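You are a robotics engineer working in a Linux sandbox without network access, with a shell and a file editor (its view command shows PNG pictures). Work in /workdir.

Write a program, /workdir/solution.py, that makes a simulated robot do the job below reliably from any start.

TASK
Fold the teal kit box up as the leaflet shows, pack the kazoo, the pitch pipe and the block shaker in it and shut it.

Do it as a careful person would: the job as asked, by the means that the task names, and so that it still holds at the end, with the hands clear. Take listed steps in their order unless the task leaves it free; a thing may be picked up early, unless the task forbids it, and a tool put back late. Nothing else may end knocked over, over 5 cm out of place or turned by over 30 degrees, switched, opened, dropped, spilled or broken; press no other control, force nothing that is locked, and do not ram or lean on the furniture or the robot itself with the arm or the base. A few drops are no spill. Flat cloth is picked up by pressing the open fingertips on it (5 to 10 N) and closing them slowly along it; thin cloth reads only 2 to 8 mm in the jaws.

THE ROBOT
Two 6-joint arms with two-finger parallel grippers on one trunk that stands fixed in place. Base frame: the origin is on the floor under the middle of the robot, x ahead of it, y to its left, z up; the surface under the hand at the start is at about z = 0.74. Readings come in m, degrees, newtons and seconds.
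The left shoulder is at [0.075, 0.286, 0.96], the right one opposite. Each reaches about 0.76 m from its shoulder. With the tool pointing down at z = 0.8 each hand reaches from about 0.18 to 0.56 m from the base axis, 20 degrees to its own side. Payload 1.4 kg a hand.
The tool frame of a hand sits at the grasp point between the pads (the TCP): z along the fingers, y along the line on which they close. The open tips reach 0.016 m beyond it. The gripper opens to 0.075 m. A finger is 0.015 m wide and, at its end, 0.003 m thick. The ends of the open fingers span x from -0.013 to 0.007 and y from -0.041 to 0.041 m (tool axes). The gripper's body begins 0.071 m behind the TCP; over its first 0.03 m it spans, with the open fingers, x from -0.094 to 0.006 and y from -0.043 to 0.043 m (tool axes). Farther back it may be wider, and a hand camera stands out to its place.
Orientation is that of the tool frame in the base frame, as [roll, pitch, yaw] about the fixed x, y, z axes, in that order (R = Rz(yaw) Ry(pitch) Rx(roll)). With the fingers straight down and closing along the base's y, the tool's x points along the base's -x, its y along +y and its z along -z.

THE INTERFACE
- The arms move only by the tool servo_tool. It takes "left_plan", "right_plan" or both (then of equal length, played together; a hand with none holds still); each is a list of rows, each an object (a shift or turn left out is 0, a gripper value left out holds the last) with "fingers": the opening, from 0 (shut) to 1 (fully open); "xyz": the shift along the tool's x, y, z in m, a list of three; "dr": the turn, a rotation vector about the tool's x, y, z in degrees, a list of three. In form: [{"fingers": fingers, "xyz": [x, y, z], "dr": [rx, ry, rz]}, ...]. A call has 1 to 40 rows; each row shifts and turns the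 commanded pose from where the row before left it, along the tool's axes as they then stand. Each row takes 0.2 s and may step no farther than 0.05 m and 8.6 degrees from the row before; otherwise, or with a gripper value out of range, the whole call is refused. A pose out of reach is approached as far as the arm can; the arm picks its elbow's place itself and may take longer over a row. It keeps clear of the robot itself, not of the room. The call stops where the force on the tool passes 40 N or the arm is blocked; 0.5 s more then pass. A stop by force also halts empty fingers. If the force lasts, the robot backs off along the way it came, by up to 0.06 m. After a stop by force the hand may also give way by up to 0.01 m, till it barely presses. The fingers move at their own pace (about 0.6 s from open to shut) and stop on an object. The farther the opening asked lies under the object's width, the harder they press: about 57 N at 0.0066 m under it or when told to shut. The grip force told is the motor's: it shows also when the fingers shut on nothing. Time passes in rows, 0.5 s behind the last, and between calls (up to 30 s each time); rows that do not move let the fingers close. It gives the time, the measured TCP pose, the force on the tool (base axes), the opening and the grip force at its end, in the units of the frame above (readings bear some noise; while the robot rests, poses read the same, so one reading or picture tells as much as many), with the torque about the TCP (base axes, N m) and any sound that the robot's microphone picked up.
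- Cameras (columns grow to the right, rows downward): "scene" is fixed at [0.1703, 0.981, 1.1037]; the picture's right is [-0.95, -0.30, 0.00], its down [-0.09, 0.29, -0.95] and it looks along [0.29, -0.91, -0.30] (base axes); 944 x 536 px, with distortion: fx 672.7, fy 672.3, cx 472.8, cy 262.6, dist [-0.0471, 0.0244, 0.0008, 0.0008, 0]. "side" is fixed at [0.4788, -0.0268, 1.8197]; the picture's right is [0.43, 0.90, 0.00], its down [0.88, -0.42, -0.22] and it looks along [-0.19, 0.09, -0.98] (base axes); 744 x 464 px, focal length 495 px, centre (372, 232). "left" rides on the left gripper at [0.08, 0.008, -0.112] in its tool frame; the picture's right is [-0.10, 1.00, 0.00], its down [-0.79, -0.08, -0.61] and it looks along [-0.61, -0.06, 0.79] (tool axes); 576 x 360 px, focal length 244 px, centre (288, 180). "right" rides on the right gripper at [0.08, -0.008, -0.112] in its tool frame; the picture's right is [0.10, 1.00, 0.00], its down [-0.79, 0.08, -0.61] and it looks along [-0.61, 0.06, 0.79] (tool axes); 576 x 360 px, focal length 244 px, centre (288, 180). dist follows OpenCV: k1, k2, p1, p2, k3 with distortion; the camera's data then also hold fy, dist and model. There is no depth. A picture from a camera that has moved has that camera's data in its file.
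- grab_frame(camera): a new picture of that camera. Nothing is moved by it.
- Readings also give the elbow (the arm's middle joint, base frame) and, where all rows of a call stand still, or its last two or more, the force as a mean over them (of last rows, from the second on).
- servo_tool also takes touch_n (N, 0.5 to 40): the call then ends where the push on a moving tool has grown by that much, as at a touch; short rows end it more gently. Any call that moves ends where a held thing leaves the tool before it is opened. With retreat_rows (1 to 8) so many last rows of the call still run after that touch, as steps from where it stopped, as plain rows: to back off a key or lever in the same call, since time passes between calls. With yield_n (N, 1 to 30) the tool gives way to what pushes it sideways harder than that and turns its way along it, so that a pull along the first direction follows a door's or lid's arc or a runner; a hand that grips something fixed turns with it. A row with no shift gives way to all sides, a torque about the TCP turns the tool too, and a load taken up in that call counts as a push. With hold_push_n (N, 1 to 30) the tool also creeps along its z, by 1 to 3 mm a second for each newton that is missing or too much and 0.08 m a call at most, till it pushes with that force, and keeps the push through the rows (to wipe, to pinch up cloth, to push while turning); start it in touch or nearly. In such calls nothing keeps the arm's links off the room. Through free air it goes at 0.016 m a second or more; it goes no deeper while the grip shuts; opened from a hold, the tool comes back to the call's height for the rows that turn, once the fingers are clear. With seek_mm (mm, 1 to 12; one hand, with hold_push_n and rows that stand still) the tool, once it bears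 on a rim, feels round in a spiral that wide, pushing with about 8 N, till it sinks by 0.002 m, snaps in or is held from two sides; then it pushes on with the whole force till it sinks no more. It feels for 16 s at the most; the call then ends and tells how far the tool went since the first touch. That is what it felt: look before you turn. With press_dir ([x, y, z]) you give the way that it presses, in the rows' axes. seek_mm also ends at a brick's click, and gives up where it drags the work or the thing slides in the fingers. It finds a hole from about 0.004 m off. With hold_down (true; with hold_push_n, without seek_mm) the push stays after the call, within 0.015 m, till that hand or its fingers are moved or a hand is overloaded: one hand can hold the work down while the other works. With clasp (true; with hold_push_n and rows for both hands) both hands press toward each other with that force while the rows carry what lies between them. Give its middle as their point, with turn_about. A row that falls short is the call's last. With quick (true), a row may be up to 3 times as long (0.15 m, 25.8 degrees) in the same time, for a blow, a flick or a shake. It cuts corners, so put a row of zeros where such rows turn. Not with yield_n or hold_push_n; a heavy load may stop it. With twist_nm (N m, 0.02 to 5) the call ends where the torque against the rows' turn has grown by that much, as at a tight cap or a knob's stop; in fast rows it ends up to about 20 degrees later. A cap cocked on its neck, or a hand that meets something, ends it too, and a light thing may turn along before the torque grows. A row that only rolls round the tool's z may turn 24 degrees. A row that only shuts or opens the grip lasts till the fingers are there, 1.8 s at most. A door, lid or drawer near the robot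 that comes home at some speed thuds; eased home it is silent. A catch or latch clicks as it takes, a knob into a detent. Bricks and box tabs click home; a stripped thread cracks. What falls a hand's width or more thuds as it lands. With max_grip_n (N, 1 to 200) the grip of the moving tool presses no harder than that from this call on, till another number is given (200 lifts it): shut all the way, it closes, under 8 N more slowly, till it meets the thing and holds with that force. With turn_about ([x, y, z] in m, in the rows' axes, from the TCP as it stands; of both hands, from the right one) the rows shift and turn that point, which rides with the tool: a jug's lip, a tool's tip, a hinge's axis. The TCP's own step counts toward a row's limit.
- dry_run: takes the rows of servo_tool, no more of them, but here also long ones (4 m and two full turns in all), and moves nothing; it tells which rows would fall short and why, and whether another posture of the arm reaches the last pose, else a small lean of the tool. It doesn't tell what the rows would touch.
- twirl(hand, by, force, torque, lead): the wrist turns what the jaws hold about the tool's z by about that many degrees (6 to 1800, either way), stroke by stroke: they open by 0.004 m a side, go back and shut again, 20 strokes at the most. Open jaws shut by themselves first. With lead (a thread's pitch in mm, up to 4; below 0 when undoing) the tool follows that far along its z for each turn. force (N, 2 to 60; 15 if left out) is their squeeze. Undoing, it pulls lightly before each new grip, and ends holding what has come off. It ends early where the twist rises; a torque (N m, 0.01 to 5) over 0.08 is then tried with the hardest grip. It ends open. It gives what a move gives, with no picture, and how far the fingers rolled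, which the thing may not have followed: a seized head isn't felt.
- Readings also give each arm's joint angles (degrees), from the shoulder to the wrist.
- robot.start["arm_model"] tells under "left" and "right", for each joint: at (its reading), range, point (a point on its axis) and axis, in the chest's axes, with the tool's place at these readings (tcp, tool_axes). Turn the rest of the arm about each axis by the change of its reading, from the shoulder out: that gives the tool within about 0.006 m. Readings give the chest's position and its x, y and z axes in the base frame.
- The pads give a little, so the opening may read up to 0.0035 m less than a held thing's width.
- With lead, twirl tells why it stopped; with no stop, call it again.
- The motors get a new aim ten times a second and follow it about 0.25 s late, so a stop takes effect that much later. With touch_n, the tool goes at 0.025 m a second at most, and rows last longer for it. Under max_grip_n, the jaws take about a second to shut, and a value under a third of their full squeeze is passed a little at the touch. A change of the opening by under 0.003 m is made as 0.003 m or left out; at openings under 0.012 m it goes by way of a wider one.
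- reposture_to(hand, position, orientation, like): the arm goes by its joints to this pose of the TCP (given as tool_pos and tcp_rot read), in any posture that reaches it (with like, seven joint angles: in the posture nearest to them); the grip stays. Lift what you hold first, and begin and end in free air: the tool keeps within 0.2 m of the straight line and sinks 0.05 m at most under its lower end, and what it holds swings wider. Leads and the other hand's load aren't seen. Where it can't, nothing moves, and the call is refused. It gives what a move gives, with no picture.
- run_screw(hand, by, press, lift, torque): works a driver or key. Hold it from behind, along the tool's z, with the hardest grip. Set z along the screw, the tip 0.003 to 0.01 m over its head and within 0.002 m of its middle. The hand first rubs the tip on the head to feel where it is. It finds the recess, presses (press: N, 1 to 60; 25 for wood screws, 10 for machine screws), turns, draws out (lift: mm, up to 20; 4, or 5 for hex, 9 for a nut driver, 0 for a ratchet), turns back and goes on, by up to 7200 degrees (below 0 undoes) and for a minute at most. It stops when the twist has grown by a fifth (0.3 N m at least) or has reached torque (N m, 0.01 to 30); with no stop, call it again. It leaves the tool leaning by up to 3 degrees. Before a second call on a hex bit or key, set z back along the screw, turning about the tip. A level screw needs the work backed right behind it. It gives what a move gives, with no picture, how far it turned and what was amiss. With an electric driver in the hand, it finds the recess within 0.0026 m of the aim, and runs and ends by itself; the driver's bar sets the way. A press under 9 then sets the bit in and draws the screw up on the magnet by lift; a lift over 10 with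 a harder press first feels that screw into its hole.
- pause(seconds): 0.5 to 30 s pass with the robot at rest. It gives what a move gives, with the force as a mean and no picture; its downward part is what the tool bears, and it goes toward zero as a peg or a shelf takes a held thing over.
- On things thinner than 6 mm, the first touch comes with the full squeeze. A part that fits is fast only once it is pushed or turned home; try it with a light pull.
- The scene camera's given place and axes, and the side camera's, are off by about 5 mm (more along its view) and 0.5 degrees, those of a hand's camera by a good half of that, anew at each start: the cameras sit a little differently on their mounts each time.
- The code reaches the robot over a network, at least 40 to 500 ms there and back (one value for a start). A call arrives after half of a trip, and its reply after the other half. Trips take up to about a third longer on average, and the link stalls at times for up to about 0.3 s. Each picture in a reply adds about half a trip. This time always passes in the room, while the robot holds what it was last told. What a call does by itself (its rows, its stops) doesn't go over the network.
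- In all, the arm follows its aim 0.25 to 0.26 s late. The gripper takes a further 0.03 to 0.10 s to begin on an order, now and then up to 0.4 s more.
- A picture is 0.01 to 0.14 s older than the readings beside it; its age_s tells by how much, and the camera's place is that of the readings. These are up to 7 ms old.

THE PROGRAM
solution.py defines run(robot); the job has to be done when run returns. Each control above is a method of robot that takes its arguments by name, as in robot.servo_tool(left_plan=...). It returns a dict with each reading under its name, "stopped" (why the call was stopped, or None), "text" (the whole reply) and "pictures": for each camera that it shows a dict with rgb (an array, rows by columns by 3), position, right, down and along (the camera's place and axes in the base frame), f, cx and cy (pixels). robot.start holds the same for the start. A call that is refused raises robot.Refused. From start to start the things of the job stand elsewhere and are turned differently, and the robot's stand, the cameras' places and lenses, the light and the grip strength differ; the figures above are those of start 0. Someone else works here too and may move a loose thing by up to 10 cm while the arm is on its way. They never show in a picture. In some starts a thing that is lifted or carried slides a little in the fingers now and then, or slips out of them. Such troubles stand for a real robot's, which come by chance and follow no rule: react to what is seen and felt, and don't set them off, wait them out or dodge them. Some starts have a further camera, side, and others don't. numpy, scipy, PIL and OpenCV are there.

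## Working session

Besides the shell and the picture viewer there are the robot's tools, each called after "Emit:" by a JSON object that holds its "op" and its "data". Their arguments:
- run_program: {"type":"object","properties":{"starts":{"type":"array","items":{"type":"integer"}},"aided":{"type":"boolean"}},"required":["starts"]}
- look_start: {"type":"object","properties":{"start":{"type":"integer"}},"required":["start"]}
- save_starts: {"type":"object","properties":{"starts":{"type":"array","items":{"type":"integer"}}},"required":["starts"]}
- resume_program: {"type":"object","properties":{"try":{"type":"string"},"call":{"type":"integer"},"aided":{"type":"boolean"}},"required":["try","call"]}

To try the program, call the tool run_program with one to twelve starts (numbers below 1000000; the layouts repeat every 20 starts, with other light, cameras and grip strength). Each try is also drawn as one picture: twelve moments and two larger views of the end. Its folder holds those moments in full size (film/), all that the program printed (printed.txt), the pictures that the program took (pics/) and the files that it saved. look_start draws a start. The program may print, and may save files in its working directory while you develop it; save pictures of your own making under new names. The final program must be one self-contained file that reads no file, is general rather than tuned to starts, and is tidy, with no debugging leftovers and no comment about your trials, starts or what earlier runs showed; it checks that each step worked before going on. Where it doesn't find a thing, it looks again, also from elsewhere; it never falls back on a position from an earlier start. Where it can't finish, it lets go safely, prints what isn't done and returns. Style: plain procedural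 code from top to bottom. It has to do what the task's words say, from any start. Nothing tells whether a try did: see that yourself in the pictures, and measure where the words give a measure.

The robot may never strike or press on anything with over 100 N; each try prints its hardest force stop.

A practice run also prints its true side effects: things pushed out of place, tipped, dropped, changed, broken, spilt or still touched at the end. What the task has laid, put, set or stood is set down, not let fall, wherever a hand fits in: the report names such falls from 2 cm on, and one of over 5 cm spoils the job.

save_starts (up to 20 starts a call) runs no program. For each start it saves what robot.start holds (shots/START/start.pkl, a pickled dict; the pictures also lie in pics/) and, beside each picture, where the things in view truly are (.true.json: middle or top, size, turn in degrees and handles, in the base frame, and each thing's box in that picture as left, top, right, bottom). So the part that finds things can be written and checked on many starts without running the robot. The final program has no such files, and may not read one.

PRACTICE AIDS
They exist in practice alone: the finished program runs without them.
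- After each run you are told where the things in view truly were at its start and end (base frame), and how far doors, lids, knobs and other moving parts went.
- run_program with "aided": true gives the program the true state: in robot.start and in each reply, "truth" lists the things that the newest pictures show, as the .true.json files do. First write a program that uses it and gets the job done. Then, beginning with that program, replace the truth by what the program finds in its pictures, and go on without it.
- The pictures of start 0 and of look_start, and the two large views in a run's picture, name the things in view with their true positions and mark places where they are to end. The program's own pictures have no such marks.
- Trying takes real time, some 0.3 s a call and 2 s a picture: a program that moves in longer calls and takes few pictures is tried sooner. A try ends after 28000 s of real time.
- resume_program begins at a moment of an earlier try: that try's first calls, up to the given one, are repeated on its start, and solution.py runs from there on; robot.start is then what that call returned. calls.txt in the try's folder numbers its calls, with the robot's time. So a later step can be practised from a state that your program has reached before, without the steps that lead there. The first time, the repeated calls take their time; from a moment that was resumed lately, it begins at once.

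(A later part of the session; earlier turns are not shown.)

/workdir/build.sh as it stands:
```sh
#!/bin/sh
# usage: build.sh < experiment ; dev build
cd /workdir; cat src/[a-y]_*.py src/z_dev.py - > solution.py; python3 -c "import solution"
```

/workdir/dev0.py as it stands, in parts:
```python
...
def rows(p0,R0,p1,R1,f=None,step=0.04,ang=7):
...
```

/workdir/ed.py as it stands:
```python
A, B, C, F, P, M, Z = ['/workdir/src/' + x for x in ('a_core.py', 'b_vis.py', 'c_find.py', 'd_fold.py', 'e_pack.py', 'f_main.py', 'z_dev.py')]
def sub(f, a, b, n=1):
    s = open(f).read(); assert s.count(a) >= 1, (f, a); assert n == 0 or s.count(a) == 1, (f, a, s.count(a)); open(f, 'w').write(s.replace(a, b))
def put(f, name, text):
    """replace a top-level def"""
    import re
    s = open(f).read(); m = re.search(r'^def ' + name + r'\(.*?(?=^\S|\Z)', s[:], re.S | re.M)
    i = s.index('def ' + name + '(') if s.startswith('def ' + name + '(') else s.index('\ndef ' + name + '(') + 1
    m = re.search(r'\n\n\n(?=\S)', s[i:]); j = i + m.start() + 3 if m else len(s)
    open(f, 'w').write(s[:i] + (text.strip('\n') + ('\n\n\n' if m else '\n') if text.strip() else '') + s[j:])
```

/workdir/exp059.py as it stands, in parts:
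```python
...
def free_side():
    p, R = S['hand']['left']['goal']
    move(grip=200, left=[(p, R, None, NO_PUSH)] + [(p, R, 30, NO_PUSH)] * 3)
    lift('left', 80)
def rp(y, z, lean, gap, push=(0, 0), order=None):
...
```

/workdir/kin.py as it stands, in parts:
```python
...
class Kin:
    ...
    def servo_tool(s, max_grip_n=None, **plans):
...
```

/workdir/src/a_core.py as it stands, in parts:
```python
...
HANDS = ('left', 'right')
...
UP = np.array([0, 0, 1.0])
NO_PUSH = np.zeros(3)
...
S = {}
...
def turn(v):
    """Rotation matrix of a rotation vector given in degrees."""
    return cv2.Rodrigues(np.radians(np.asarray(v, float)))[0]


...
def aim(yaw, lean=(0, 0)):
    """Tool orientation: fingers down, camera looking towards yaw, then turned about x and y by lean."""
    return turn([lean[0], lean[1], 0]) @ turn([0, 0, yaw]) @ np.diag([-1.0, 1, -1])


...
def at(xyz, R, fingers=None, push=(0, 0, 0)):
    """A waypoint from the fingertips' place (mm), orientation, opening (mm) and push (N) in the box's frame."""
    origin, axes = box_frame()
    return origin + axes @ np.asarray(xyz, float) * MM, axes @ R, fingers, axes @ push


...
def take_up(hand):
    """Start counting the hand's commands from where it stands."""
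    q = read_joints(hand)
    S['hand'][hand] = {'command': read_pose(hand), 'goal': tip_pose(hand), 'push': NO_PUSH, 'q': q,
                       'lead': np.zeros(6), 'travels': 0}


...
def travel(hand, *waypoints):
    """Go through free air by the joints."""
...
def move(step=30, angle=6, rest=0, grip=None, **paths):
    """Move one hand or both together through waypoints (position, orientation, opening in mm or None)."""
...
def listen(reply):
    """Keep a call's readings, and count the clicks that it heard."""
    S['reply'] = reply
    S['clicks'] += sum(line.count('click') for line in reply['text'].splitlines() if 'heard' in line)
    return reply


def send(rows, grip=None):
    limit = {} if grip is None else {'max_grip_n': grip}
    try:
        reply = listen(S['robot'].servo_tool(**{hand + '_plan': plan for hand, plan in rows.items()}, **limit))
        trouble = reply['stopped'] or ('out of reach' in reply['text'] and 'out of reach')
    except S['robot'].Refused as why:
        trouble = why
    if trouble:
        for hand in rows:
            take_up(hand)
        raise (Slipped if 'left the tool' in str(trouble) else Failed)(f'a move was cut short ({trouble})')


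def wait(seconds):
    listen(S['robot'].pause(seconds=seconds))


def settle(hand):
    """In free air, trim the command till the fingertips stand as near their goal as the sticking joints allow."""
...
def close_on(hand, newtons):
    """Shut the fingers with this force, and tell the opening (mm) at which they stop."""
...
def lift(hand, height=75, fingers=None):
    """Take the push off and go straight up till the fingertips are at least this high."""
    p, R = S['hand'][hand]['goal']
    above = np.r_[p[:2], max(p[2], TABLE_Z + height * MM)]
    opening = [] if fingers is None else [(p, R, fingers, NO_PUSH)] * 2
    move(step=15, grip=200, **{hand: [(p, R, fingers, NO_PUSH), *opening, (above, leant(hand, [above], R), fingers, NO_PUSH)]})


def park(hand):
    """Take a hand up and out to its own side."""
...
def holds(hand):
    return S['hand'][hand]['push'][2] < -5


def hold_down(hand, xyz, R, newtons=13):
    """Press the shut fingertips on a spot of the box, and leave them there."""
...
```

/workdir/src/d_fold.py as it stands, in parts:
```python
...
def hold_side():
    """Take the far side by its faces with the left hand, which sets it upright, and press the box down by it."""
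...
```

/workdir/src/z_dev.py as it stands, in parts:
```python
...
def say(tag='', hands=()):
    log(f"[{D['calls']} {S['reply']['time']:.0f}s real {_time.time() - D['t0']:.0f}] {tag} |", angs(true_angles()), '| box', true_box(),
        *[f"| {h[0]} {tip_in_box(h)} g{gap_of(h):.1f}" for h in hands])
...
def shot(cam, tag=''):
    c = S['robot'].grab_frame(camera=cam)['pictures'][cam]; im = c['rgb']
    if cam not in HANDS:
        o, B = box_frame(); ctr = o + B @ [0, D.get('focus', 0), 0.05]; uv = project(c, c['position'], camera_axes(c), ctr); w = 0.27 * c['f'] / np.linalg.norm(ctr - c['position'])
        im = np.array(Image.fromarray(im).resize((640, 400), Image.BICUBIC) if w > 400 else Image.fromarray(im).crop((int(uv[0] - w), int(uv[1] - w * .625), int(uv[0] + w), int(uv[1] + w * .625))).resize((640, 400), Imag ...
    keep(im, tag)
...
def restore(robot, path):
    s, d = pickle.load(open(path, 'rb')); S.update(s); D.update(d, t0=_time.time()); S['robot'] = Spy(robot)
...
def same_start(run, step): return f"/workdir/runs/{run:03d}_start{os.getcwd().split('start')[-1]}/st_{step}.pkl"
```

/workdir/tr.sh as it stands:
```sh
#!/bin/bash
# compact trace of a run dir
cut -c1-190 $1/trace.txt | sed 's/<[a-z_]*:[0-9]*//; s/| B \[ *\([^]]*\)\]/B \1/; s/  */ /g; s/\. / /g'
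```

```bash
cd /workdir && cat runs/071_start13/log.txt | cut -c1-220
```

```text
[[-148.  173.]
 [ -88.  118.]
 [   2.  175.]
 [ -88.   88.]
 [   2.  178.]
 [-118.  118.]]
box (340, 100, 0)
L pitch 0 yaw 90 [(-15, 0, 'xl'), (-15, 20, 'xl'), (-32, 0, 'arm0.057'), (-32, 20, 'ok')]
L pitch 0 yaw 70 [(-15, 0, 'arm0.057'), (-15, 20, 'arm0.023'), (-32, 0, 'arm0.053'), (-32, 20, 'ok')]
L pitch 0 yaw 0 [(-15, 0, 'ok'), (-15, 20, 'arm0.042'), (-32, 0, 'arm0.009'), (-32, 20, 'arm0.008')]
L pitch 0 yaw -45 [(-15, 0, 'ok'), (-15, 20, 'arm0.057'), (-32, 0, 'arm0.05'), (-32, 20, 'arm0.023')]
L pitch 0 yaw -90 [(-15, 0, 'ok'), (-15, 20, 'arm0.011'), (-32, 0, 'arm0.011'), (-32, 20, 'ok')]
L pitch -12 yaw 90 [(-15, 0, 'xl'), (-15, 20, 'xl'), (-32, 0, 'arm0.025'), (-32, 20, 'ok')]
L pitch -12 yaw 70 [(-15, 0, 'arm0.021'), (-15, 20, 'arm0.004'), (-32, 0, 'arm0.008'), (-32, 20, 'ok')]
L pitch -12 yaw 0 [(-15, 0, 'arm0.044'), (-15, 20, 'ok'), (-32, 0, 'ok'), (-32, 20, 'ok')]
L pitch -12 yaw -45 [(-15, 0, 'ok'), (-15, 20, 'arm0.042'), (-32, 0, 'ok'), (-32, 20, 'ok')]
L pitch -12 yaw -90 [(-15, 0, 'arm0.013'), (-15, 20, 'arm0.009'), (-32, 0, 'arm0.036'), (-32, 20, 'arm0.038')]
L pitch -24 yaw 90 [(-15, 0, 'xl'), (-15, 20, 'xl'), (-32, 0, 'arm0.023'), (-32, 20, 'body0.038')]
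L pitch -24 yaw 70 [(-15, 0, 'body0.038'), (-15, 20, 'body0.038'), (-32, 0, 'arm0.021'), (-32, 20, 'body0.038')]
L pitch -24 yaw 0 [(-15, 0, 'arm0.053'), (-15, 20, 'body0.038'), (-32, 0, 'body0.038'), (-32, 20, 'body0.038')]
L pitch -24 yaw -45 [(-15, 0, 'body0.038'), (-15, 20, 'body0.038'), (-32, 0, 'body0.038'), (-32, 20, 'body0.038')]
L pitch -24 yaw -90 [(-15, 0, 'body0.038'), (-15, 20, 'arm0.038'), (-32, 0, 'body0.038'), (-32, 20, 'arm0.038')]
B xl 20 yaw 0 hold ['ok', 'ok'] [(90, 0, ['arm0.003', 'ok']), (90, -20, ['ok', 'ok']), (45, 0, ['arm0.007', 'ok']), (-45, 0, ['ok', 'ok'])]
B xl 20 yaw -30 hold ['ok', 'ok'] [(90, 0, ['arm0.033', 'arm0.019']), (90, -20, ['ok', 'ok']), (45, 0, ['arm0.019', 'arm0.021']), (-45, 0, ['ok', 'ok'])]
B xl 55 yaw 0 hold ['ok', 'ok'] [(90, 0, ['ok', 'ok']), (90, -20, ['ok', 'ok']), (45, 0, ['ok', 'ok']), (-45, 0, ['ok', 'ok'])]
B xl 55 yaw -30 hold ['ok', 'ok'] [(90, 0, ['ok', 'ok']), (90, -20, ['ok', 'ok']), (45, 0, ['ok', 'arm0.008']), (-45, 0, ['ok', 'ok'])]
box (400, 135, -14)
L pitch 0 yaw 90 [(-15, 0, 'arm0.012'), (-15, 20, 'arm0.048'), (-32, 0, 'arm0.077'), (-32, 20, 'arm0.003')]
L pitch 0 yaw 70 [(-15, 0, 'arm0.077'), (-15, 20, 'arm0.042'), (-32, 0, 'arm0.059'), (-32, 20, 'ok')]
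L pitch 0 yaw 0 [(-15, 0, 'arm0.048'), (-15, 20, 'arm0.067'), (-32, 0, 'arm0.015'), (-32, 20, 'arm0.016')]
L pitch 0 yaw -45 [(-15, 0, 'arm0.021'), (-15, 20, 'arm0.012'), (-32, 0, 'arm0.012'), (-32, 20, 'arm0.044')]
L pitch 0 yaw -90 [(-15, 0, 'arm0.037'), (-15, 20, 'ok'), (-32, 0, 'arm0.018'), (-32, 20, 'arm0.074')]
L pitch -12 yaw 90 [(-15, 0, 'ok'), (-15, 20, 'arm0.027'), (-32, 0, 'ok'), (-32, 20, 'ok')]
L pitch -12 yaw 70 [(-15, 0, 'arm0.018'), (-15, 20, 'arm0.019'), (-32, 0, 'arm0.069'), (-32, 20, 'ok')]
L pitch -12 yaw 0 [(-15, 0, 'arm0.058'), (-15, 20, 'arm0.025'), (-32, 0, 'arm0.003'), (-32, 20, 'ok')]
L pitch -12 yaw -45 [(-15, 0, 'arm0.055'), (-15, 20, 'arm0.005'), (-32, 0, 'ok'), (-32, 20, 'arm0.021')]
L pitch -12 yaw -90 [(-15, 0, 'ok'), (-15, 20, 'ok'), (-32, 0, 'ok'), (-32, 20, 'arm0.053')]
L pitch -24 yaw 90 [(-15, 0, 'ok'), (-15, 20, 'ok'), (-32, 0, 'ok'), (-32, 20, 'ok')]
L pitch -24 yaw 70 [(-15, 0, 'ok'), (-15, 20, 'ok'), (-32, 0, 'arm0.025'), (-32, 20, 'ok')]
L pitch -24 yaw 0 [(-15, 0, 'arm0.065'), (-15, 20, 'ok'), (-32, 0, 'ok'), (-32, 20, 'ok')]
L pitch -24 yaw -45 [(-15, 0, 'ok'), (-15, 20, 'ok'), (-32, 0, 'ok'), (-32, 20, 'ok')]
L pitch -24 yaw -90 [(-15, 0, 'ok'), (-15, 20, 'arm0.025'), (-32, 0, 'ok'), (-32, 20, 'ok')]
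B xl 20 yaw 0 hold ['ok', 'ok'] [(90, 0, ['arm0.028', 'ok']), (90, -20, ['ok', 'ok']), (45, 0, ['arm0.023', 'arm0.011']), (-45, 0, ['ok', 'ok'])]
B xl 20 yaw -30 hold ['ok', 'arm0.009'] [(90, 0, ['arm0.029', 'arm0.031']), (90, -20, ['ok', 'ok']), (45, 0, ['arm0.029', 'arm0.029']), (-45, 0, ['ok', 'ok'])]
B xl 55 yaw 0 hold ['ok', 'ok'] [(90, 0, ['arm0.028', 'ok']), (90, -20, ['arm0.007', 'ok']), (45, 0, ['arm0.009', 'ok']), (-45, 0, ['ok', 'ok'])]
B xl 55 yaw -30 hold ['ok', 'ok'] [(90, 0, ['arm0.029', 'ok']), (90, -20, ['arm0.02', 'ok']), (45, 0, ['arm0.027', 'ok']), (-45, 0, ['ok', 'ok'])]
```

```bash
cd /workdir
cat > exp072.py <<'E'
def exp(robot):
    restore(robot, same_start(58, 5))
    lift('left'); hold_side()
    X = -42
    def by_inner(y, z, lean, gap=50, push=0, order=-1, side=0):
        R = aim(0, (lean, 0))
        return at(np.array([X, y, z]) - R[:, 1] * gap / 2, R, gap if order == -1 else order, (0, -side, -push))
    def by_outer(lean, gap, push=0, z=15):
        R = aim(0, (lean, 0))
        return at(np.array([X, -88, z]) + R[:, 1] * gap / 2, R, gap, (0, 0, -push))
    def firm(*w, **how):
        for _ in range(3):
            try:
                return move(step=2, angle=2, rest=1, right=w, **how)
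            except Slipped:
                pass
    move(step=12, grip=200, right=[by_inner(-145, 112, 15), by_inner(-140, 72, 15)])
    move(step=5, angle=3, rest=1, right=[by_inner(-115, 73, 18), by_inner(-90, 81, 25), by_inner(-70, 77, 32, 54),
                                         by_inner(-58, 66, 38, 56, 2), by_inner(-54, 53, 40, 54, 4), by_inner(-53, 47, 40, 52, 6)])
    for wedge in ((34, 42, 6), (24, 32, 6), (12, 21, 4), (0, 12, 2)):
        firm(by_outer(*wedge), grip=25)
    close_on('right', 35); say('closed', HANDS)
    lift('left', 70, 30)
    def stop(y, z, lean=-40, push=0, gap=14):
        R = aim(0, (lean, 0)) @ turn([0, -8, 0])
        return at(np.array([35, y, z]) - R[:, 1] * (gap / 2 + 3), R, gap, (0, 0, -push))
    travel('left', stop(0, 70))
    move(step=12, left=[stop(-50, 10)]); settle('left'); say('near', HANDS)
    move(step=3, rest=1, left=[stop(-69, 9)]); say('touch', HANDS)
    move(step=2, left=[stop(-69, 3, push=push) for push in (0, 1.5, 3, 4.5, 12)]); say('down', HANDS)
    move(step=2, angle=1, rest=1, left=[stop(-69, 3, -35, 12)]); say('rolled', HANDS); shot('scene', 'held')
    lift('right', 75, 30); say('right off', HANDS)
    for n in (15, 22):
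        hold_down('right', (-55, -80, 48), aim(-45), n); say(f'press {n}', HANDS); wait(4); say('waited', HANDS); lift('right', 75)
        if S['clicks'] >= 2: break
    park('right'); lift('left'); say('up', HANDS)
E
./build.sh < exp072.py
```

```text
(no output)
```

Emit:
{"op": "resume_program", "data": {"try": "058_start6", "call": 267, "aided": true}}

```text
start 6: the program ran to its end; ended at 811 s after 20 calls; force stops 0; side effects: wb box front is still touched; wb box inner is still touched; picture: runs/072_start6/film.png
truly, at the start (base frame, m): teal kit box middle [0.482, 0.163, 0.741], turned 24.0 degrees; kazoo middle [0.415, -0.081, 0.753], turned -4.0 degrees; teal kit box inside top [0.482, 0.164, 0.743], turned 24.0 degrees; pitch pipe middle [0.545, -0.192, 0.749], turned -105.0 degrees; block shaker middle [0.706, -0.077, 0.755], turned 180.0 degrees; teal kit box left side middle [0.387, 0.12, 0.741], turned to 0.0 degrees (shut 90.0, open 0.0); teal kit box left back ear middle [0.343, 0.219, 0.741], turned to 0.0 degrees (shut 90.0, open 0.0); teal kit box left front ear middle [0.433, 0.018, 0.741], turned to -0.0 degrees (shut 90.0, open 0.0); teal kit box back wall middle [0.437, 0.262, 0.741], turned to -0.0 degrees (shut 90.0, open 0.0); teal kit box front wall middle [0.527, 0.063, 0.741], turned to -0.0 degrees (shut 90.0, open 0.0); teal kit box left lid wing middle [0.307, 0.321, 0.741], turned to 0.0 degrees (shut 90.0, open 0.0); teal kit box wall top middle [0.538, 0.04, 0.741], turned to -0.0 degrees (shut 90.0, open 0.0); teal kit box inner wall middle [0.548, 0.016, 0.741], turned to 0.0 degrees (shut 90.0, open 0.0); teal kit box lid middle [0.394, 0.357, 0.741], turned to 0.0 degrees (shut 90.0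, open 0.0); teal kit box right side middle [0.577, 0.206, 0.741], turned to 0.0 degrees (shut 90.0, open 0.0); teal kit box right back ear middle [0.532, 0.305, 0.741], turned to 0.0 degrees (shut 90.0, open 0.0)
truly, at the end (base frame, m): teal kit box middle [0.407, 0.123, 0.742], turned -15.0 degrees; kazoo middle [0.429, -0.259, 0.753], turned 13.0 degrees; teal kit box inside top [0.407, 0.125, 0.743], turned -15.0 degrees; pitch pipe middle [0.545, -0.192, 0.749], turned -105.0 degrees; block shaker middle [0.706, -0.077, 0.755], turned 180.0 degrees; teal kit box left front ear middle [0.333, 0.057, 0.765], turned to 89.8 degrees (shut 90.0, open 0.0); teal kit box inner wall middle [0.386, 0.046, 0.767], turned to 110.4 degrees (shut 90.0, open 0.0); teal kit box front wall middle [0.384, 0.04, 0.765], turned to 90.4 degrees (shut 90.0, open 0.0); teal kit box wall top middle [0.385, 0.043, 0.788], turned to 69.7 degrees (shut 90.0, open 0.0); teal kit box right side middle [0.486, 0.101, 0.764], turned to 89.2 degrees (shut 90.0, open 0.0); teal kit box right back ear middle [0.487, 0.197, 0.764], turned to 69.6 degrees (shut 90.0, open 0.0); teal kit box right front ear middle [0.436, 0.029, 0.765], turned to 89.8 degrees (shut 90.0, open 0.0); teal kit box left side middle [0.328, 0.145, 0.764], turned to 88.3 degrees (shut 90.0, open 0.0); teal kit box back wall middle [0.436, 0.228, 0.742], turned to 0.2 degrees (shut 90.0, open 0.0); teal kit box left back ear middle [0.375, 0.221, 0.765], turned to 84.0 degrees (shut 90.0, open 0.0); teal kit box right lid wing middle [0.555, 0.307, 0.742], turned to 0.0 degrees (shut 90.0, open 0.0)
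truly, parts that move: teal kit box left side turns from 90 (shut) to 0 (open) degrees: 0 at the start, 0 to 90.7 on the way, 88.3 at the end; teal kit box left back ear turns from 90 (shut) to 0 (open) degrees: 0 at the start, 0 to 84 on the way, 84 at the end; teal kit box left front ear turns from 90 (shut) to 0 (open) degrees: -0 at the start, -0 to 100.5 on the way, 89.8 at the end; teal kit box back wall turns from 90 (shut) to 0 (open) degrees: -0 at the start, -0.2 to 0.3 on the way, 0.2 at the end; teal kit box front wall turns from 90 (shut) to 0 (open) degrees: -0 at the start, -0 to 90.5 on the way, 90.4 at the end; teal kit box left lid wing turns from 90 (shut) to 0 (open) degrees: 0 at the start, 0 to 0 on the way, 0 at the end; teal kit box wall top turns from 90 (shut) to 0 (open) degrees: -0 at the start, -0 to 92.3 on the way, 69.7 at the end; teal kit box inner wall turns from 90 (shut) to 0 (open) degrees: 0 at the start, 0 to 110.4 on the way, 110.4 at the end
```

Emit:
{"op": "resume_program", "data": {"try": "058_start13", "call": 233, "aided": true}}

```text
start 13: the program ran to its end; ended at 786 s after 21 calls; force stops 0; side effects: wb box front is still touched; wb box inner is still touched; picture: runs/073_start13/film.png
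truly, at the start (base frame, m): teal kit box middle [0.365, 0.103, 0.741], turned -3.0 degrees; kazoo middle [0.323, -0.196, 0.753], turned 91.0 degrees; teal kit box inside top [0.365, 0.104, 0.743], turned -3.0 degrees; pitch pipe middle [0.555, -0.205, 0.749], turned 166.0 degrees; block shaker middle [0.412, -0.341, 0.755], turned -123.0 degrees; teal kit box left side middle [0.261, 0.108, 0.741], turned to 0.0 degrees (shut 90.0, open 0.0); teal kit box front wall middle [0.359, -0.007, 0.741], turned to -0.0 degrees (shut 90.0, open 0.0); teal kit box left front ear middle [0.255, -0.003, 0.741], turned to -0.0 degrees (shut 90.0, open 0.0); teal kit box wall top middle [0.357, -0.032, 0.741], turned to -0.0 degrees (shut 90.0, open 0.0); teal kit box inner wall middle [0.356, -0.058, 0.741], turned to 0.0 degrees (shut 90.0, open 0.0); teal kit box back wall middle [0.371, 0.212, 0.741], turned to -0.0 degrees (shut 90.0, open 0.0); teal kit box right side middle [0.469, 0.097, 0.741], turned to 0.0 degrees (shut 90.0, open 0.0); teal kit box left back ear middle [0.267, 0.217, 0.741], turned to 0.0 degrees (shut 90.0, open 0.0); teal kit box right front ear middle [0.462, -0.015, 0.741], turned to -0.0 degrees (shut 90.0, open 0.0); teal kit box right back ear middle [0.475, 0.205, 0.741], turned to 0.0 degrees (shut 90.0, open 0.0); leaflet middle [0.61, 0.089, 0.873], turned -91.0 degrees
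truly, at the end (base frame, m): teal kit box middle [0.404, 0.138, 0.742], turned -14.0 degrees; kazoo middle [0.323, -0.196, 0.753], turned 91.0 degrees; teal kit box inside top [0.405, 0.14, 0.743], turned -14.0 degrees; pitch pipe middle [0.555, -0.205, 0.749], turned 166.0 degrees; block shaker middle [0.412, -0.341, 0.755], turned -123.0 degrees; teal kit box left front ear middle [0.332, 0.071, 0.765], turned to 90.0 degrees (shut 90.0, open 0.0); teal kit box inner wall middle [0.385, 0.06, 0.768], turned to 121.2 degrees (shut 90.0, open 0.0); teal kit box front wall middle [0.383, 0.054, 0.764], turned to 90.6 degrees (shut 90.0, open 0.0); teal kit box wall top middle [0.384, 0.058, 0.788], turned to 58.1 degrees (shut 90.0, open 0.0); teal kit box left side middle [0.325, 0.158, 0.764], turned to 87.8 degrees (shut 90.0, open 0.0); teal kit box right front ear middle [0.435, 0.045, 0.764], turned to 89.9 degrees (shut 90.0, open 0.0); teal kit box right side middle [0.483, 0.118, 0.764], turned to 90.3 degrees (shut 90.0, open 0.0); teal kit box right back ear middle [0.482, 0.212, 0.764], turned to 73.2 degrees (shut 90.0, open 0.0); teal kit box left back ear middle [0.37, 0.234, 0.765], turned to 86.9 degrees (shut 90.0, open 0.0); teal kit box back wall middle [0.431, 0.244, 0.742], turned to -0.1 degrees (shut 90.0, open 0.0); leaflet middle [0.633, 0.08, 0.873], turned -97.0 degrees
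truly, parts that move: teal kit box left side turns from 90 (shut) to 0 (open) degrees: 0 at the start, 0 to 87.8 on the way, 87.8 at the end; teal kit box front wall turns from 90 (shut) to 0 (open) degrees: -0 at the start, -0 to 90.7 on the way, 90.6 at the end; teal kit box left front ear turns from 90 (shut) to 0 (open) degrees: -0 at the start, -0 to 100.9 on the way, 90 at the end; teal kit box wall top turns from 90 (shut) to 0 (open) degrees: -0 at the start, -0 to 58.1 on the way, 58.1 at the end; teal kit box inner wall turns from 90 (shut) to 0 (open) degrees: 0 at the start, 0 to 123.2 on the way, 121.2 at the end; teal kit box back wall turns from 90 (shut) to 0 (open) degrees: -0 at the start, -0.2 to -0 on the way, -0.1 at the end; teal kit box right side turns from 90 (shut) to 0 (open) degrees: 0 at the start, 0 to 90.3 on the way, 90.3 at the end; teal kit box left back ear turns from 90 (shut) to 0 (open) degrees: 0 at the start, 0 to 87 on the way, 86.9 at the end
```

```bash
cd /workdir && for d in runs/072_start6 runs/073_start13; do ./tr.sh $d | tail -n +9 | cut -c1-125; cut -c1-250 $d/log.txt | grep -E "ERR|TEXT.*reach"; done
```

```text
276 794s | nS91 nFE100 FW78 WT92 IW14 fFE91 B 409 125 -15 | r[-41.8 -72.5 26.3] g51.5/2 F[-1 -1 7.] 
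277 796s firm:1644 | nS89 nFE89 FW79 WT71 IW51 fFE89 B 409 125 -15 | r[-41.7 -72.1 25.1] g41.7/1 F[ 1 -0 1.] stopped in row 4
278 798s firm:1644 | WT70 IW54 B 409 125 -15 | r[-41.7 -73.3 22.4] g41.7/1 F[-1 -1 4.] 
279 799s firm:1644 | FW87 WT83 IW66 B 409 125 -15 | r[-40.7 -74.5 10.7] g30.5/2 F[0 1 1.] stopped in row 4 (right hand): the 
280 801s firm:1644 | IW68 B 408 121 -15 | r[-40.8 -81.1 11.3] g30.2/1 F[-2 -0 2.] 
281 803s firm:1644 | FW88 WT86 IW78 B 408 122 -15 | r[-40.8 -82.1 6.7] g20.7/10 F[1 2 0.] stopped in row 6 (right hand): the 
282 805s firm:1644 | B 407 121 -15 | r[-43.3 -82.6 7.3] g21.0/1 F[-0 -2 -0.] 
283 808s firm:1644 | nS88 nFE91 FW90 WT69 IW105 fFE90 B 407 122 -15 | r[-43.8 -85.4 8.8] g12.9/9 F[2 3 2.] 
284 809s close_on:289 | nFE90 WT70 IW110 B 407 123 -15 | r[-44.3 -87 8.3] g8.7/28 F[-1 -4 2.] 
285 810s close_on:289 | B 407 123 -15 | r[-44.3 -87 8.3] g8.7/28 F[-2 -4 2.] 
286 811s lift:341 | B 407 123 -15 | l[88.6 30 29.5] g30.2/0 F[ 1 -0 0.] stopped in row 5 (left hand): the arm was blocked (ar
ERR Failed('a move was cut short (stopped in row 5 (left hand): the arm was blocked (arm near the other arm); the commanded pose is now the measured one)') ['lift:move(step=15, grip=200, **{hand: [(p, R, fingers, NO_PUSH), *opening, ', 'move:play({ha
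242 762s | nS80 FW91 nFE101 WT18 IW76 fFE92 B 404 138 -14 | r[-42.2 -71 31.9] g51.8/2 F[-1 -3 7.] 
243 764s firm:1644 | nS82 nFE92 WT22 IW98 fFE90 B 404 138 -14 | r[-43.3 -69.3 25.4] g41.6/1 F[-0 -0 1.] stopped in row 4 (rig
244 766s firm:1644 | IW102 B 404 138 -14 | r[-43.1 -71.6 21.6] g41.6/2 F[0 1 3.] 
245 768s firm:1644 | nS84 WT26 IW110 B 404 138 -14 | r[-43.5 -72 21.5] g32.0/3 F[0 0 2.] stopped in row 6 (right hand): the h
246 770s firm:1644 | FW89 nFE90 IW113 B 404 138 -14 | r[-42.5 -74 18 ] g31.7/1 F[-1 -3 5.] 
247 773s firm:1644 | nS87 FW90 WT38 IW120 B 404 138 -14 | r[-43.7 -77.1 16 ] g20.5/3 F[ 1 -0 2.] stopped in row 7 (right hand
248 774s firm:1644 | WT37 IW121 B 404 138 -14 | r[-42.9 -77.9 14.9] g20.5/2 F[1 1 2.] 
249 776s firm:1644 | WT50 IW122 B 404 138 -14 | r[-43.6 -82.7 12.8] g12.5/4 F[-3 -6 2.] 
250 778s close_on:289 | nS88 FW91 WT56 IW123 B 404 138 -14 | r[-43.4 -83.5 12.7] g8.3/36 F[1 1 1.] 
251 779s close_on:289 | WT57 IW122 B 404 138 -14 | r[-43.4 -83.7 12.5] g8.3/35 F[-1 -2 1.] 
252 782s lift:341 | B 404 138 -14 | l[ 96.4 35.8 101.4] g30.4/0 F[ 0 -0 -2.] 
253 786s travel:225 | WT58 IW121 B 404 138 -14 | l[ 53.9 -1.4 107 ] g14.4/0 F[3 1 0.] 
   TEXT left hand out of reach, approached as far as the arm can: row 17 (row 17: the arm would meet the other arm; short by 0.003 m and 4.0 degrees)
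ERR Failed('a move was cut short (out of reach)') ["exp:travel('left', stop(0, 70))", 'travel:play({hand: path})', 'play:send({hand: [step_to(hand, *row) for row in path[first:first + 40]] fo', "send:raise (Slipped if 'left the tool' in str(trouble) 
```

```bash
cd /workdir && python3 - <<'E'
exec(open('/workdir/ed.py').read())
f='exp072.py'
sub(f,"    lift('left', 70, 30)\n","""    p, R = S['hand']['left']['goal']
    move(step=15, grip=200, left=[(p, R, 24, NO_PUSH)] * 3 + [(p - 0.1 * R[:, 2] + 0.015 * UP, R, 24, NO_PUSH)])
""")
sub(f,"travel('left', stop(0, 70))\n    move(step=12, left=[stop(-50, 10)])","travel('left', stop(70, 100))\n    move(step=12, left=[stop(-20, 50), stop(-50, 10)])")
E
./build.sh < exp072.py
```

```text
(no output)
```

Emit:
{"op": "resume_program", "data": {"try": "058_start6", "call": 267, "aided": true}}

```text
start 6: the program ran to its end; ended at 820 s after 22 calls; force stops 0; side effects: wb box front is still touched; wb box inner is still touched; picture: runs/074_start6/film.png
truly, at the start (base frame, m): teal kit box middle [0.482, 0.163, 0.741], turned 24.0 degrees; kazoo middle [0.415, -0.081, 0.753], turned -4.0 degrees; teal kit box inside top [0.482, 0.164, 0.743], turned 24.0 degrees; pitch pipe middle [0.545, -0.192, 0.749], turned -105.0 degrees; block shaker middle [0.706, -0.077, 0.755], turned 180.0 degrees; teal kit box left side middle [0.387, 0.12, 0.741], turned to 0.0 degrees (shut 90.0, open 0.0); teal kit box left back ear middle [0.343, 0.219, 0.741], turned to 0.0 degrees (shut 90.0, open 0.0); teal kit box left front ear middle [0.433, 0.018, 0.741], turned to -0.0 degrees (shut 90.0, open 0.0); teal kit box back wall middle [0.437, 0.262, 0.741], turned to -0.0 degrees (shut 90.0, open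 0.0); teal kit box front wall middle [0.527, 0.063, 0.741], turned to -0.0 degrees (shut 90.0, open 0.0); teal kit box left lid wing middle [0.307, 0.321, 0.741], turned to 0.0 degrees (shut 90.0, open 0.0); teal kit box wall top middle [0.538, 0.04, 0.741], turned to -0.0 degrees (shut 90.0, open 0.0); teal kit box inner wall middle [0.548, 0.016, 0.741], turned to 0.0 degrees (shut 90.0, open 0.0); teal kit box lid middle [0.394, 0.357, 0.741], turned to 0.0 degrees (shut 90.0, open 0.0); teal kit box right side middle [0.577, 0.206, 0.741], turned to 0.0 degrees (shut 90.0, open 0.0); teal kit box right back ear middle [0.532, 0.305, 0.741], turned to 0.0 degrees (shut 90.0, open 0.0)
truly, at the end (base frame, m): teal kit box middle [0.409, 0.124, 0.742], turned -15.0 degrees; kazoo middle [0.429, -0.259, 0.753], turned 13.0 degrees; teal kit box inside top [0.409, 0.125, 0.744], turned -15.0 degrees; pitch pipe middle [0.545, -0.192, 0.749], turned -105.0 degrees; block shaker middle [0.706, -0.077, 0.755], turned 180.0 degrees; teal kit box left front ear middle [0.335, 0.057, 0.766], turned to 89.8 degrees (shut 90.0, open 0.0); teal kit box front wall middle [0.386, 0.04, 0.766], turned to 90.3 degrees (shut 90.0, open 0.0); teal kit box inner wall middle [0.388, 0.047, 0.767], turned to 103.3 degrees (shut 90.0, open 0.0); teal kit box wall top middle [0.387, 0.044, 0.789], turned to 77.2 degrees (shut 90.0, open 0.0); teal kit box right front ear middle [0.439, 0.029, 0.766], turned to 89.8 degrees (shut 90.0, open 0.0); teal kit box right side middle [0.488, 0.102, 0.765], turned to 88.7 degrees (shut 90.0, open 0.0); teal kit box left side middle [0.33, 0.145, 0.765], turned to 88.7 degrees (shut 90.0, open 0.0); teal kit box right back ear middle [0.489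, 0.197, 0.765], turned to 69.9 degrees (shut 90.0, open 0.0); teal kit box left back ear middle [0.377, 0.222, 0.765], turned to 83.9 degrees (shut 90.0, open 0.0); teal kit box back wall middle [0.438, 0.229, 0.742], turned to 0.6 degrees (shut 90.0, open 0.0); teal kit box lid middle [0.465, 0.329, 0.742], turned to -0.0 degrees (shut 90.0, open 0.0)
truly, parts that move: teal kit box left side turns from 90 (shut) to 0 (open) degrees: 0 at the start, 0 to 90.5 on the way, 88.7 at the end; teal kit box left back ear turns from 90 (shut) to 0 (open) degrees: 0 at the start, 0 to 84 on the way, 83.9 at the end; teal kit box left front ear turns from 90 (shut) to 0 (open) degrees: -0 at the start, -0 to 98.4 on the way, 89.8 at the end; teal kit box back wall turns from 90 (shut) to 0 (open) degrees: -0 at the start, -0 to 0.6 on the way, 0.6 at the end; teal kit box front wall turns from 90 (shut) to 0 (open) degrees: -0 at the start, -0 to 90.5 on the way, 90.3 at the end; teal kit box left lid wing turns from 90 (shut) to 0 (open) degrees: 0 at the start, 0 to 0 on the way, 0 at the end; teal kit box wall top turns from 90 (shut) to 0 (open) degrees: -0 at the start, -0 to 92.5 on the way, 77.2 at the end; teal kit box inner wall turns from 90 (shut) to 0 (open) degrees: 0 at the start, 0 to 104.1 on the way, 103.3 at the end
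```

Emit:
{"op": "resume_program", "data": {"try": "058_start13", "call": 233, "aided": true}}

```text
start 13: the program ran to its end; ended at 790 s after 22 calls; force stops 0; side effects: wb box front is still touched; wb box inner is still touched; picture: runs/075_start13/film.png
truly, at the start (base frame, m): teal kit box middle [0.365, 0.103, 0.741], turned -3.0 degrees; kazoo middle [0.323, -0.196, 0.753], turned 91.0 degrees; teal kit box inside top [0.365, 0.104, 0.743], turned -3.0 degrees; pitch pipe middle [0.555, -0.205, 0.749], turned 166.0 degrees; block shaker middle [0.412, -0.341, 0.755], turned -123.0 degrees; teal kit box left side middle [0.261, 0.108, 0.741], turned to 0.0 degrees (shut 90.0, open 0.0); teal kit box front wall middle [0.359, -0.007, 0.741], turned to -0.0 degrees (shut 90.0, open 0.0); teal kit box left front ear middle [0.255, -0.003, 0.741], turned to -0.0 degrees (shut 90.0, open 0.0); teal kit box wall top middle [0.357, -0.032, 0.741], turned to -0.0 degrees (shut 90.0, open 0.0); teal kit box inner wall middle [0.356, -0.058, 0.741], turned to 0.0 degrees (shut 90.0, open 0.0); teal kit box back wall middle [0.371, 0.212, 0.741], turned to -0.0 degrees (shut 90.0, open 0.0); teal kit box right side middle [0.469, 0.097, 0.741], turned to 0.0 degrees (shut 90.0, open 0.0); teal kit box left back ear middle [0.267, 0.217, 0.741], turned to 0.0 degrees (shut 90.0, open 0.0); teal kit box right front ear middle [0.462, -0.015, 0.741], turned to -0.0 degrees (shut 90.0, open 0.0); teal kit box right back ear middle [0.475, 0.205, 0.741], turned to 0.0 degrees (shut 90.0, open 0.0); leaflet middle [0.61, 0.089, 0.873], turned -91.0 degrees
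truly, at the end (base frame, m): teal kit box middle [0.403, 0.14, 0.742], turned -14.0 degrees; kazoo middle [0.323, -0.196, 0.753], turned 91.0 degrees; teal kit box inside top [0.404, 0.141, 0.743], turned -14.0 degrees; pitch pipe middle [0.555, -0.205, 0.749], turned 166.0 degrees; block shaker middle [0.412, -0.341, 0.755], turned -123.0 degrees; teal kit box left front ear middle [0.331, 0.072, 0.765], turned to 90.0 degrees (shut 90.0, open 0.0); teal kit box inner wall middle [0.384, 0.062, 0.768], turned to 121.1 degrees (shut 90.0, open 0.0); teal kit box front wall middle [0.382, 0.056, 0.764], turned to 90.6 degrees (shut 90.0, open 0.0); teal kit box wall top middle [0.383, 0.059, 0.788], turned to 58.2 degrees (shut 90.0, open 0.0); teal kit box right front ear middle [0.434, 0.046, 0.764], turned to 89.9 degrees (shut 90.0, open 0.0); teal kit box left side middle [0.323, 0.16, 0.764], turned to 87.8 degrees (shut 90.0, open 0.0); teal kit box right side middle [0.482, 0.12, 0.764], turned to 90.2 degrees (shut 90.0, open 0.0); teal kit box right back ear middle [0.481, 0.213, 0.764], turned to 73.4 degrees (shut 90.0, open 0.0); teal kit box left back ear middle [0.369, 0.235, 0.765], turned to 87.0 degrees (shut 90.0, open 0.0); teal kit box back wall middle [0.43, 0.245, 0.742], turned to -0.0 degrees (shut 90.0, open 0.0); leaflet middle [0.633, 0.08, 0.873], turned -97.0 degrees
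truly, parts that move: teal kit box left side turns from 90 (shut) to 0 (open) degrees: 0 at the start, 0 to 87.8 on the way, 87.8 at the end; teal kit box front wall turns from 90 (shut) to 0 (open) degrees: -0 at the start, -0 to 90.7 on the way, 90.6 at the end; teal kit box left front ear turns from 90 (shut) to 0 (open) degrees: -0 at the start, -0 to 101.6 on the way, 90 at the end; teal kit box wall top turns from 90 (shut) to 0 (open) degrees: -0 at the start, -0 to 58.2 on the way, 58.2 at the end; teal kit box inner wall turns from 90 (shut) to 0 (open) degrees: 0 at the start, 0 to 123 on the way, 121.1 at the end; teal kit box back wall turns from 90 (shut) to 0 (open) degrees: -0 at the start, -0.2 to -0 on the way, -0 at the end; teal kit box right side turns from 90 (shut) to 0 (open) degrees: 0 at the start, 0 to 90.2 on the way, 90.2 at the end; teal kit box left back ear turns from 90 (shut) to 0 (open) degrees: 0 at the start, 0 to 87 on the way, 87 at the end
```

```bash
cd /workdir && for d in runs/074_start6 runs/075_start13; do ./tr.sh $d | tail -n +18 | cut -c1-125; cut -c1-250 $d/log.txt | grep -E "ERR|TEXT.*reach"; done
```

```text
285 810s close_on:289 | B 408 122 -15 | r[-42.8 -87.5 7.2] g8.7/36 F[-1 -3 -0.] 
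286 813s | fS89 B 409 123 -15 | l[ 92 93 143.4] g24.4/0 F[-8 -2 -2.] 
287 818s travel:225 | IW103 B 409 123 -15 | l[ 46.7 58.5 134.9] g14.3/0 F[4 1 0.] 
288 820s | B 409 124 -15 | l[48 -9.5 96.5] g14.3/0 F[2 1 1.] 
   TEXT left hand out of reach, approached as far as the arm can: row 7 (row 7: the arm would meet the other arm; short by 0.005 m and 0.0 degrees)
ERR Failed('a move was cut short (out of reach)') ["exp:move(step=12, left=[stop(-20, 50), stop(-50, 10)]); settle('left'); sa", 'move:play({hand: solve(hand, poses[hand] + poses[hand][-1:] * rest) for han', 'play:send({hand: [step_to(hand, *row) for
251 779s close_on:289 | WT57 B 403 139 -14 | r[-42.8 -82.7 12.9] g8.3/40 F[-0 -0 2.] 
252 782s | IW121 B 403 140 -14 | l[ 91.5 95.6 138.9] g24.3/0 F[-3 -2 -1.] 
253 787s travel:225 | WT58 B 403 140 -14 | l[ 46.5 60.9 135.1] g14.4/0 F[ 5 2 -1.] 
254 789s | B 403 140 -14 | l[ 47.9 -10.2 98.8] g14.4/0 F[4 3 1.] 
   TEXT left hand out of reach, approached as far as the arm can: row 7 (row 7: the arm would meet the other arm; short by 0.003 m and 0.0 degrees)
ERR Failed('a move was cut short (out of reach)') ["exp:move(step=12, left=[stop(-20, 50), stop(-50, 10)]); settle('left'); sa", 'move:play({hand: solve(hand, poses[hand] + poses[hand][-1:] * rest) for han', 'play:send({hand: [step_to(hand, *row) for
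```

```bash
cd /workdir
python3 - <<'E'
exec(open('/workdir/ed.py').read())
put(A,'send','''
def send(rows, grip=None):
    """Make one call. A stop also takes the push off a hand that holds the box, so that is put on again."""
    limit = {} if grip is None else {'max_grip_n': grip}
    try:
        reply = listen(S['robot'].servo_tool(**{hand + '_plan': plan for hand, plan in rows.items()}, **limit))
        stop, trouble = reply['stopped'], 'out of reach' in reply['text'] and 'out of reach'
    except S['robot'].Refused as why:
        stop, trouble = None, why
    if stop or trouble:
        pushes = {hand: S['hand'][hand]['push'] for hand in HANDS if stop and hand not in rows and holds(hand)}
        for hand in HANDS if stop else rows:
            take_up(hand)
        for hand, push in pushes.items():
            move(**{hand: [(*S['hand'][hand]['goal'], None, push)]})
        raise (Slipped if stop and 'left the tool' in stop else Failed)(f'a move was cut short ({stop or trouble})')
''')
f='exp072.py'
sub(f,"""    for wedge in ((34, 42, 6), (24, 32, 6), (12, 21, 4), (0, 12, 2)):
        firm(by_outer(*wedge), grip=25)
""","""    for wedge in ((34, 42, 7), (24, 32, 7), (12, 21, 5), (0, 12, 3)):
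        firm(by_outer(*wedge), grip=6)
""")
sub(f,"R[:, 1] * gap / 2, R, gap, (0, 0, -push))","R[:, 1] * gap / 2, R, 0, (0, 0, -push))")
E
./build.sh < exp072.py
```

```text
(no output)
```

Emit:
{"op": "resume_program", "data": {"try": "058_start6", "call": 267, "aided": true}}

```text
start 6: the program ran to its end; ended at 823 s after 24 calls; force stops 0; side effects: wb box front is still touched; wb box inner is still touched; picture: runs/076_start6/film.png
truly, at the start (base frame, m): teal kit box middle [0.482, 0.163, 0.741], turned 24.0 degrees; kazoo middle [0.415, -0.081, 0.753], turned -4.0 degrees; teal kit box inside top [0.482, 0.164, 0.743], turned 24.0 degrees; pitch pipe middle [0.545, -0.192, 0.749], turned -105.0 degrees; block shaker middle [0.706, -0.077, 0.755], turned 180.0 degrees; teal kit box left side middle [0.387, 0.12, 0.741], turned to 0.0 degrees (shut 90.0, open 0.0); teal kit box left back ear middle [0.343, 0.219, 0.741], turned to 0.0 degrees (shut 90.0, open 0.0); teal kit box left front ear middle [0.433, 0.018, 0.741], turned to -0.0 degrees (shut 90.0, open 0.0); teal kit box back wall middle [0.437, 0.262, 0.741], turned to -0.0 degrees (shut 90.0, open 0.0); teal kit box front wall middle [0.527, 0.063, 0.741], turned to -0.0 degrees (shut 90.0, open 0.0); teal kit box left lid wing middle [0.307, 0.321, 0.741], turned to 0.0 degrees (shut 90.0, open 0.0); teal kit box wall top middle [0.538, 0.04, 0.741], turned to -0.0 degrees (shut 90.0, open 0.0); teal kit box inner wall middle [0.548, 0.016, 0.741], turned to 0.0 degrees (shut 90.0, open 0.0); teal kit box lid middle [0.394, 0.357, 0.741], turned to 0.0 degrees (shut 90.0, open 0.0); teal kit box right side middle [0.577, 0.206, 0.741], turned to 0.0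 degrees (shut 90.0, open 0.0); teal kit box right back ear middle [0.532, 0.305, 0.741], turned to 0.0 degrees (shut 90.0, open 0.0)
truly, at the end (base frame, m): teal kit box middle [0.408, 0.126, 0.741], turned -16.0 degrees; kazoo middle [0.429, -0.259, 0.753], turned 13.0 degrees; teal kit box inside top [0.409, 0.128, 0.743], turned -16.0 degrees; pitch pipe middle [0.545, -0.192, 0.749], turned -105.0 degrees; block shaker middle [0.706, -0.077, 0.755], turned 180.0 degrees; teal kit box left front ear middle [0.334, 0.061, 0.765], turned to 91.2 degrees (shut 90.0, open 0.0); teal kit box wall top middle [0.386, 0.047, 0.787], turned to 78.6 degrees (shut 90.0, open 0.0); teal kit box inner wall middle [0.388, 0.055, 0.766], turned to 85.9 degrees (shut 90.0, open 0.0); teal kit box front wall middle [0.385, 0.043, 0.764], turned to 90.6 degrees (shut 90.0, open 0.0); teal kit box right side middle [0.487, 0.104, 0.764], turned to 89.0 degrees (shut 90.0, open 0.0); teal kit box right front ear middle [0.437, 0.032, 0.765], turned to 90.6 degrees (shut 90.0, open 0.0); teal kit box left side middle [0.329, 0.149, 0.764], turned to 88.6 degrees (shut 90.0, open 0.0); teal kit box right back ear middle [0.489, 0.199, 0.764], turned to 69.6 degrees (shut 90.0, open 0.0); teal kit box left back ear middle [0.377, 0.224, 0.765], turned to 84.0 degrees (shut 90.0, open 0.0); teal kit box back wall middle [0.438, 0.232, 0.741], turned to 0.0 degrees (shut 90.0, open 0.0); teal kit box lid middle [0.466, 0.332, 0.742], turned to -0.0 degrees (shut 90.0, open 0.0)
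truly, parts that move: teal kit box left side turns from 90 (shut) to 0 (open) degrees: 0 at the start, 0 to 92.1 on the way, 88.6 at the end; teal kit box left back ear turns from 90 (shut) to 0 (open) degrees: 0 at the start, 0 to 84 on the way, 84 at the end; teal kit box left front ear turns from 90 (shut) to 0 (open) degrees: -0 at the start, -0 to 101.7 on the way, 91.2 at the end; teal kit box back wall turns from 90 (shut) to 0 (open) degrees: -0 at the start, -0 to -0 on the way, 0 at the end; teal kit box front wall turns from 90 (shut) to 0 (open) degrees: -0 at the start, -0 to 90.6 on the way, 90.6 at the end; teal kit box left lid wing turns from 90 (shut) to 0 (open) degrees: 0 at the start, 0 to 0 on the way, 0 at the end; teal kit box wall top turns from 90 (shut) to 0 (open) degrees: -0 at the start, -0 to 92.2 on the way, 78.6 at the end; teal kit box inner wall turns from 90 (shut) to 0 (open) degrees: 0 at the start, 0 to 85.9 on the way, 85.9 at the end
```

Emit:
{"op": "resume_program", "data": {"try": "058_start13", "call": 233, "aided": true}}

```text
start 13: the program ran to its end; ended at 799 s after 25 calls; force stops 0; side effects: wb box front is still touched; wb box inner is still touched; picture: runs/077_start13/film.png
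truly, at the start (base frame, m): teal kit box middle [0.365, 0.103, 0.741], turned -3.0 degrees; kazoo middle [0.323, -0.196, 0.753], turned 91.0 degrees; teal kit box inside top [0.365, 0.104, 0.743], turned -3.0 degrees; pitch pipe middle [0.555, -0.205, 0.749], turned 166.0 degrees; block shaker middle [0.412, -0.341, 0.755], turned -123.0 degrees; teal kit box left side middle [0.261, 0.108, 0.741], turned to 0.0 degrees (shut 90.0, open 0.0); teal kit box front wall middle [0.359, -0.007, 0.741], turned to -0.0 degrees (shut 90.0, open 0.0); teal kit box left front ear middle [0.255, -0.003, 0.741], turned to -0.0 degrees (shut 90.0, open 0.0); teal kit box wall top middle [0.357, -0.032, 0.741], turned to -0.0 degrees (shut 90.0, open 0.0); teal kit box inner wall middle [0.356, -0.058, 0.741], turned to 0.0 degrees (shut 90.0, open 0.0); teal kit box back wall middle [0.371, 0.212, 0.741], turned to -0.0 degrees (shut 90.0, open 0.0); teal kit box right side middle [0.469, 0.097, 0.741], turned to 0.0 degrees (shut 90.0, open 0.0); teal kit box left back ear middle [0.267, 0.217, 0.741], turned to 0.0 degrees (shut 90.0, open 0.0); teal kit box right front ear middle [0.462, -0.015, 0.741], turned to -0.0 degrees (shut 90.0, open 0.0); teal kit box right back ear middle [0.475, 0.205, 0.741], turned to 0.0 degrees (shut 90.0, open 0.0); leaflet middle [0.61, 0.089, 0.873], turned -91.0 degrees
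truly, at the end (base frame, m): teal kit box middle [0.404, 0.139, 0.741], turned -14.0 degrees; kazoo middle [0.323, -0.196, 0.753], turned 91.0 degrees; teal kit box inside top [0.404, 0.14, 0.743], turned -14.0 degrees; pitch pipe middle [0.555, -0.205, 0.749], turned 166.0 degrees; block shaker middle [0.412, -0.341, 0.755], turned -123.0 degrees; teal kit box left front ear middle [0.331, 0.071, 0.765], turned to 90.0 degrees (shut 90.0, open 0.0); teal kit box inner wall middle [0.384, 0.061, 0.768], turned to 120.8 degrees (shut 90.0, open 0.0); teal kit box front wall middle [0.383, 0.055, 0.764], turned to 90.6 degrees (shut 90.0, open 0.0); teal kit box right front ear middle [0.435, 0.045, 0.764], turned to 89.9 degrees (shut 90.0, open 0.0); teal kit box wall top middle [0.383, 0.058, 0.788], turned to 58.6 degrees (shut 90.0, open 0.0); teal kit box right side middle [0.482, 0.119, 0.764], turned to 90.2 degrees (shut 90.0, open 0.0); teal kit box left side middle [0.324, 0.159, 0.764], turned to 87.8 degrees (shut 90.0, open 0.0); teal kit box right back ear middle [0.481, 0.213, 0.764], turned to 72.8 degrees (shut 90.0, open 0.0); teal kit box left back ear middle [0.369, 0.234, 0.765], turned to 86.9 degrees (shut 90.0, open 0.0); teal kit box back wall middle [0.43, 0.245, 0.741], turned to -0.0 degrees (shut 90.0, open 0.0); leaflet middle [0.633, 0.08, 0.873], turned -97.0 degrees
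truly, parts that move: teal kit box left side turns from 90 (shut) to 0 (open) degrees: 0 at the start, 0 to 87.8 on the way, 87.8 at the end; teal kit box front wall turns from 90 (shut) to 0 (open) degrees: -0 at the start, -0 to 90.8 on the way, 90.6 at the end; teal kit box left front ear turns from 90 (shut) to 0 (open) degrees: -0 at the start, -0 to 101.3 on the way, 90 at the end; teal kit box wall top turns from 90 (shut) to 0 (open) degrees: -0 at the start, -0 to 58.6 on the way, 58.6 at the end; teal kit box inner wall turns from 90 (shut) to 0 (open) degrees: 0 at the start, 0 to 123.8 on the way, 120.8 at the end; teal kit box back wall turns from 90 (shut) to 0 (open) degrees: -0 at the start, -0 to -0 on the way, -0 at the end; teal kit box right side turns from 90 (shut) to 0 (open) degrees: 0 at the start, 0 to 90.3 on the way, 90.2 at the end; teal kit box left back ear turns from 90 (shut) to 0 (open) degrees: 0 at the start, 0 to 87 on the way, 86.9 at the end
```

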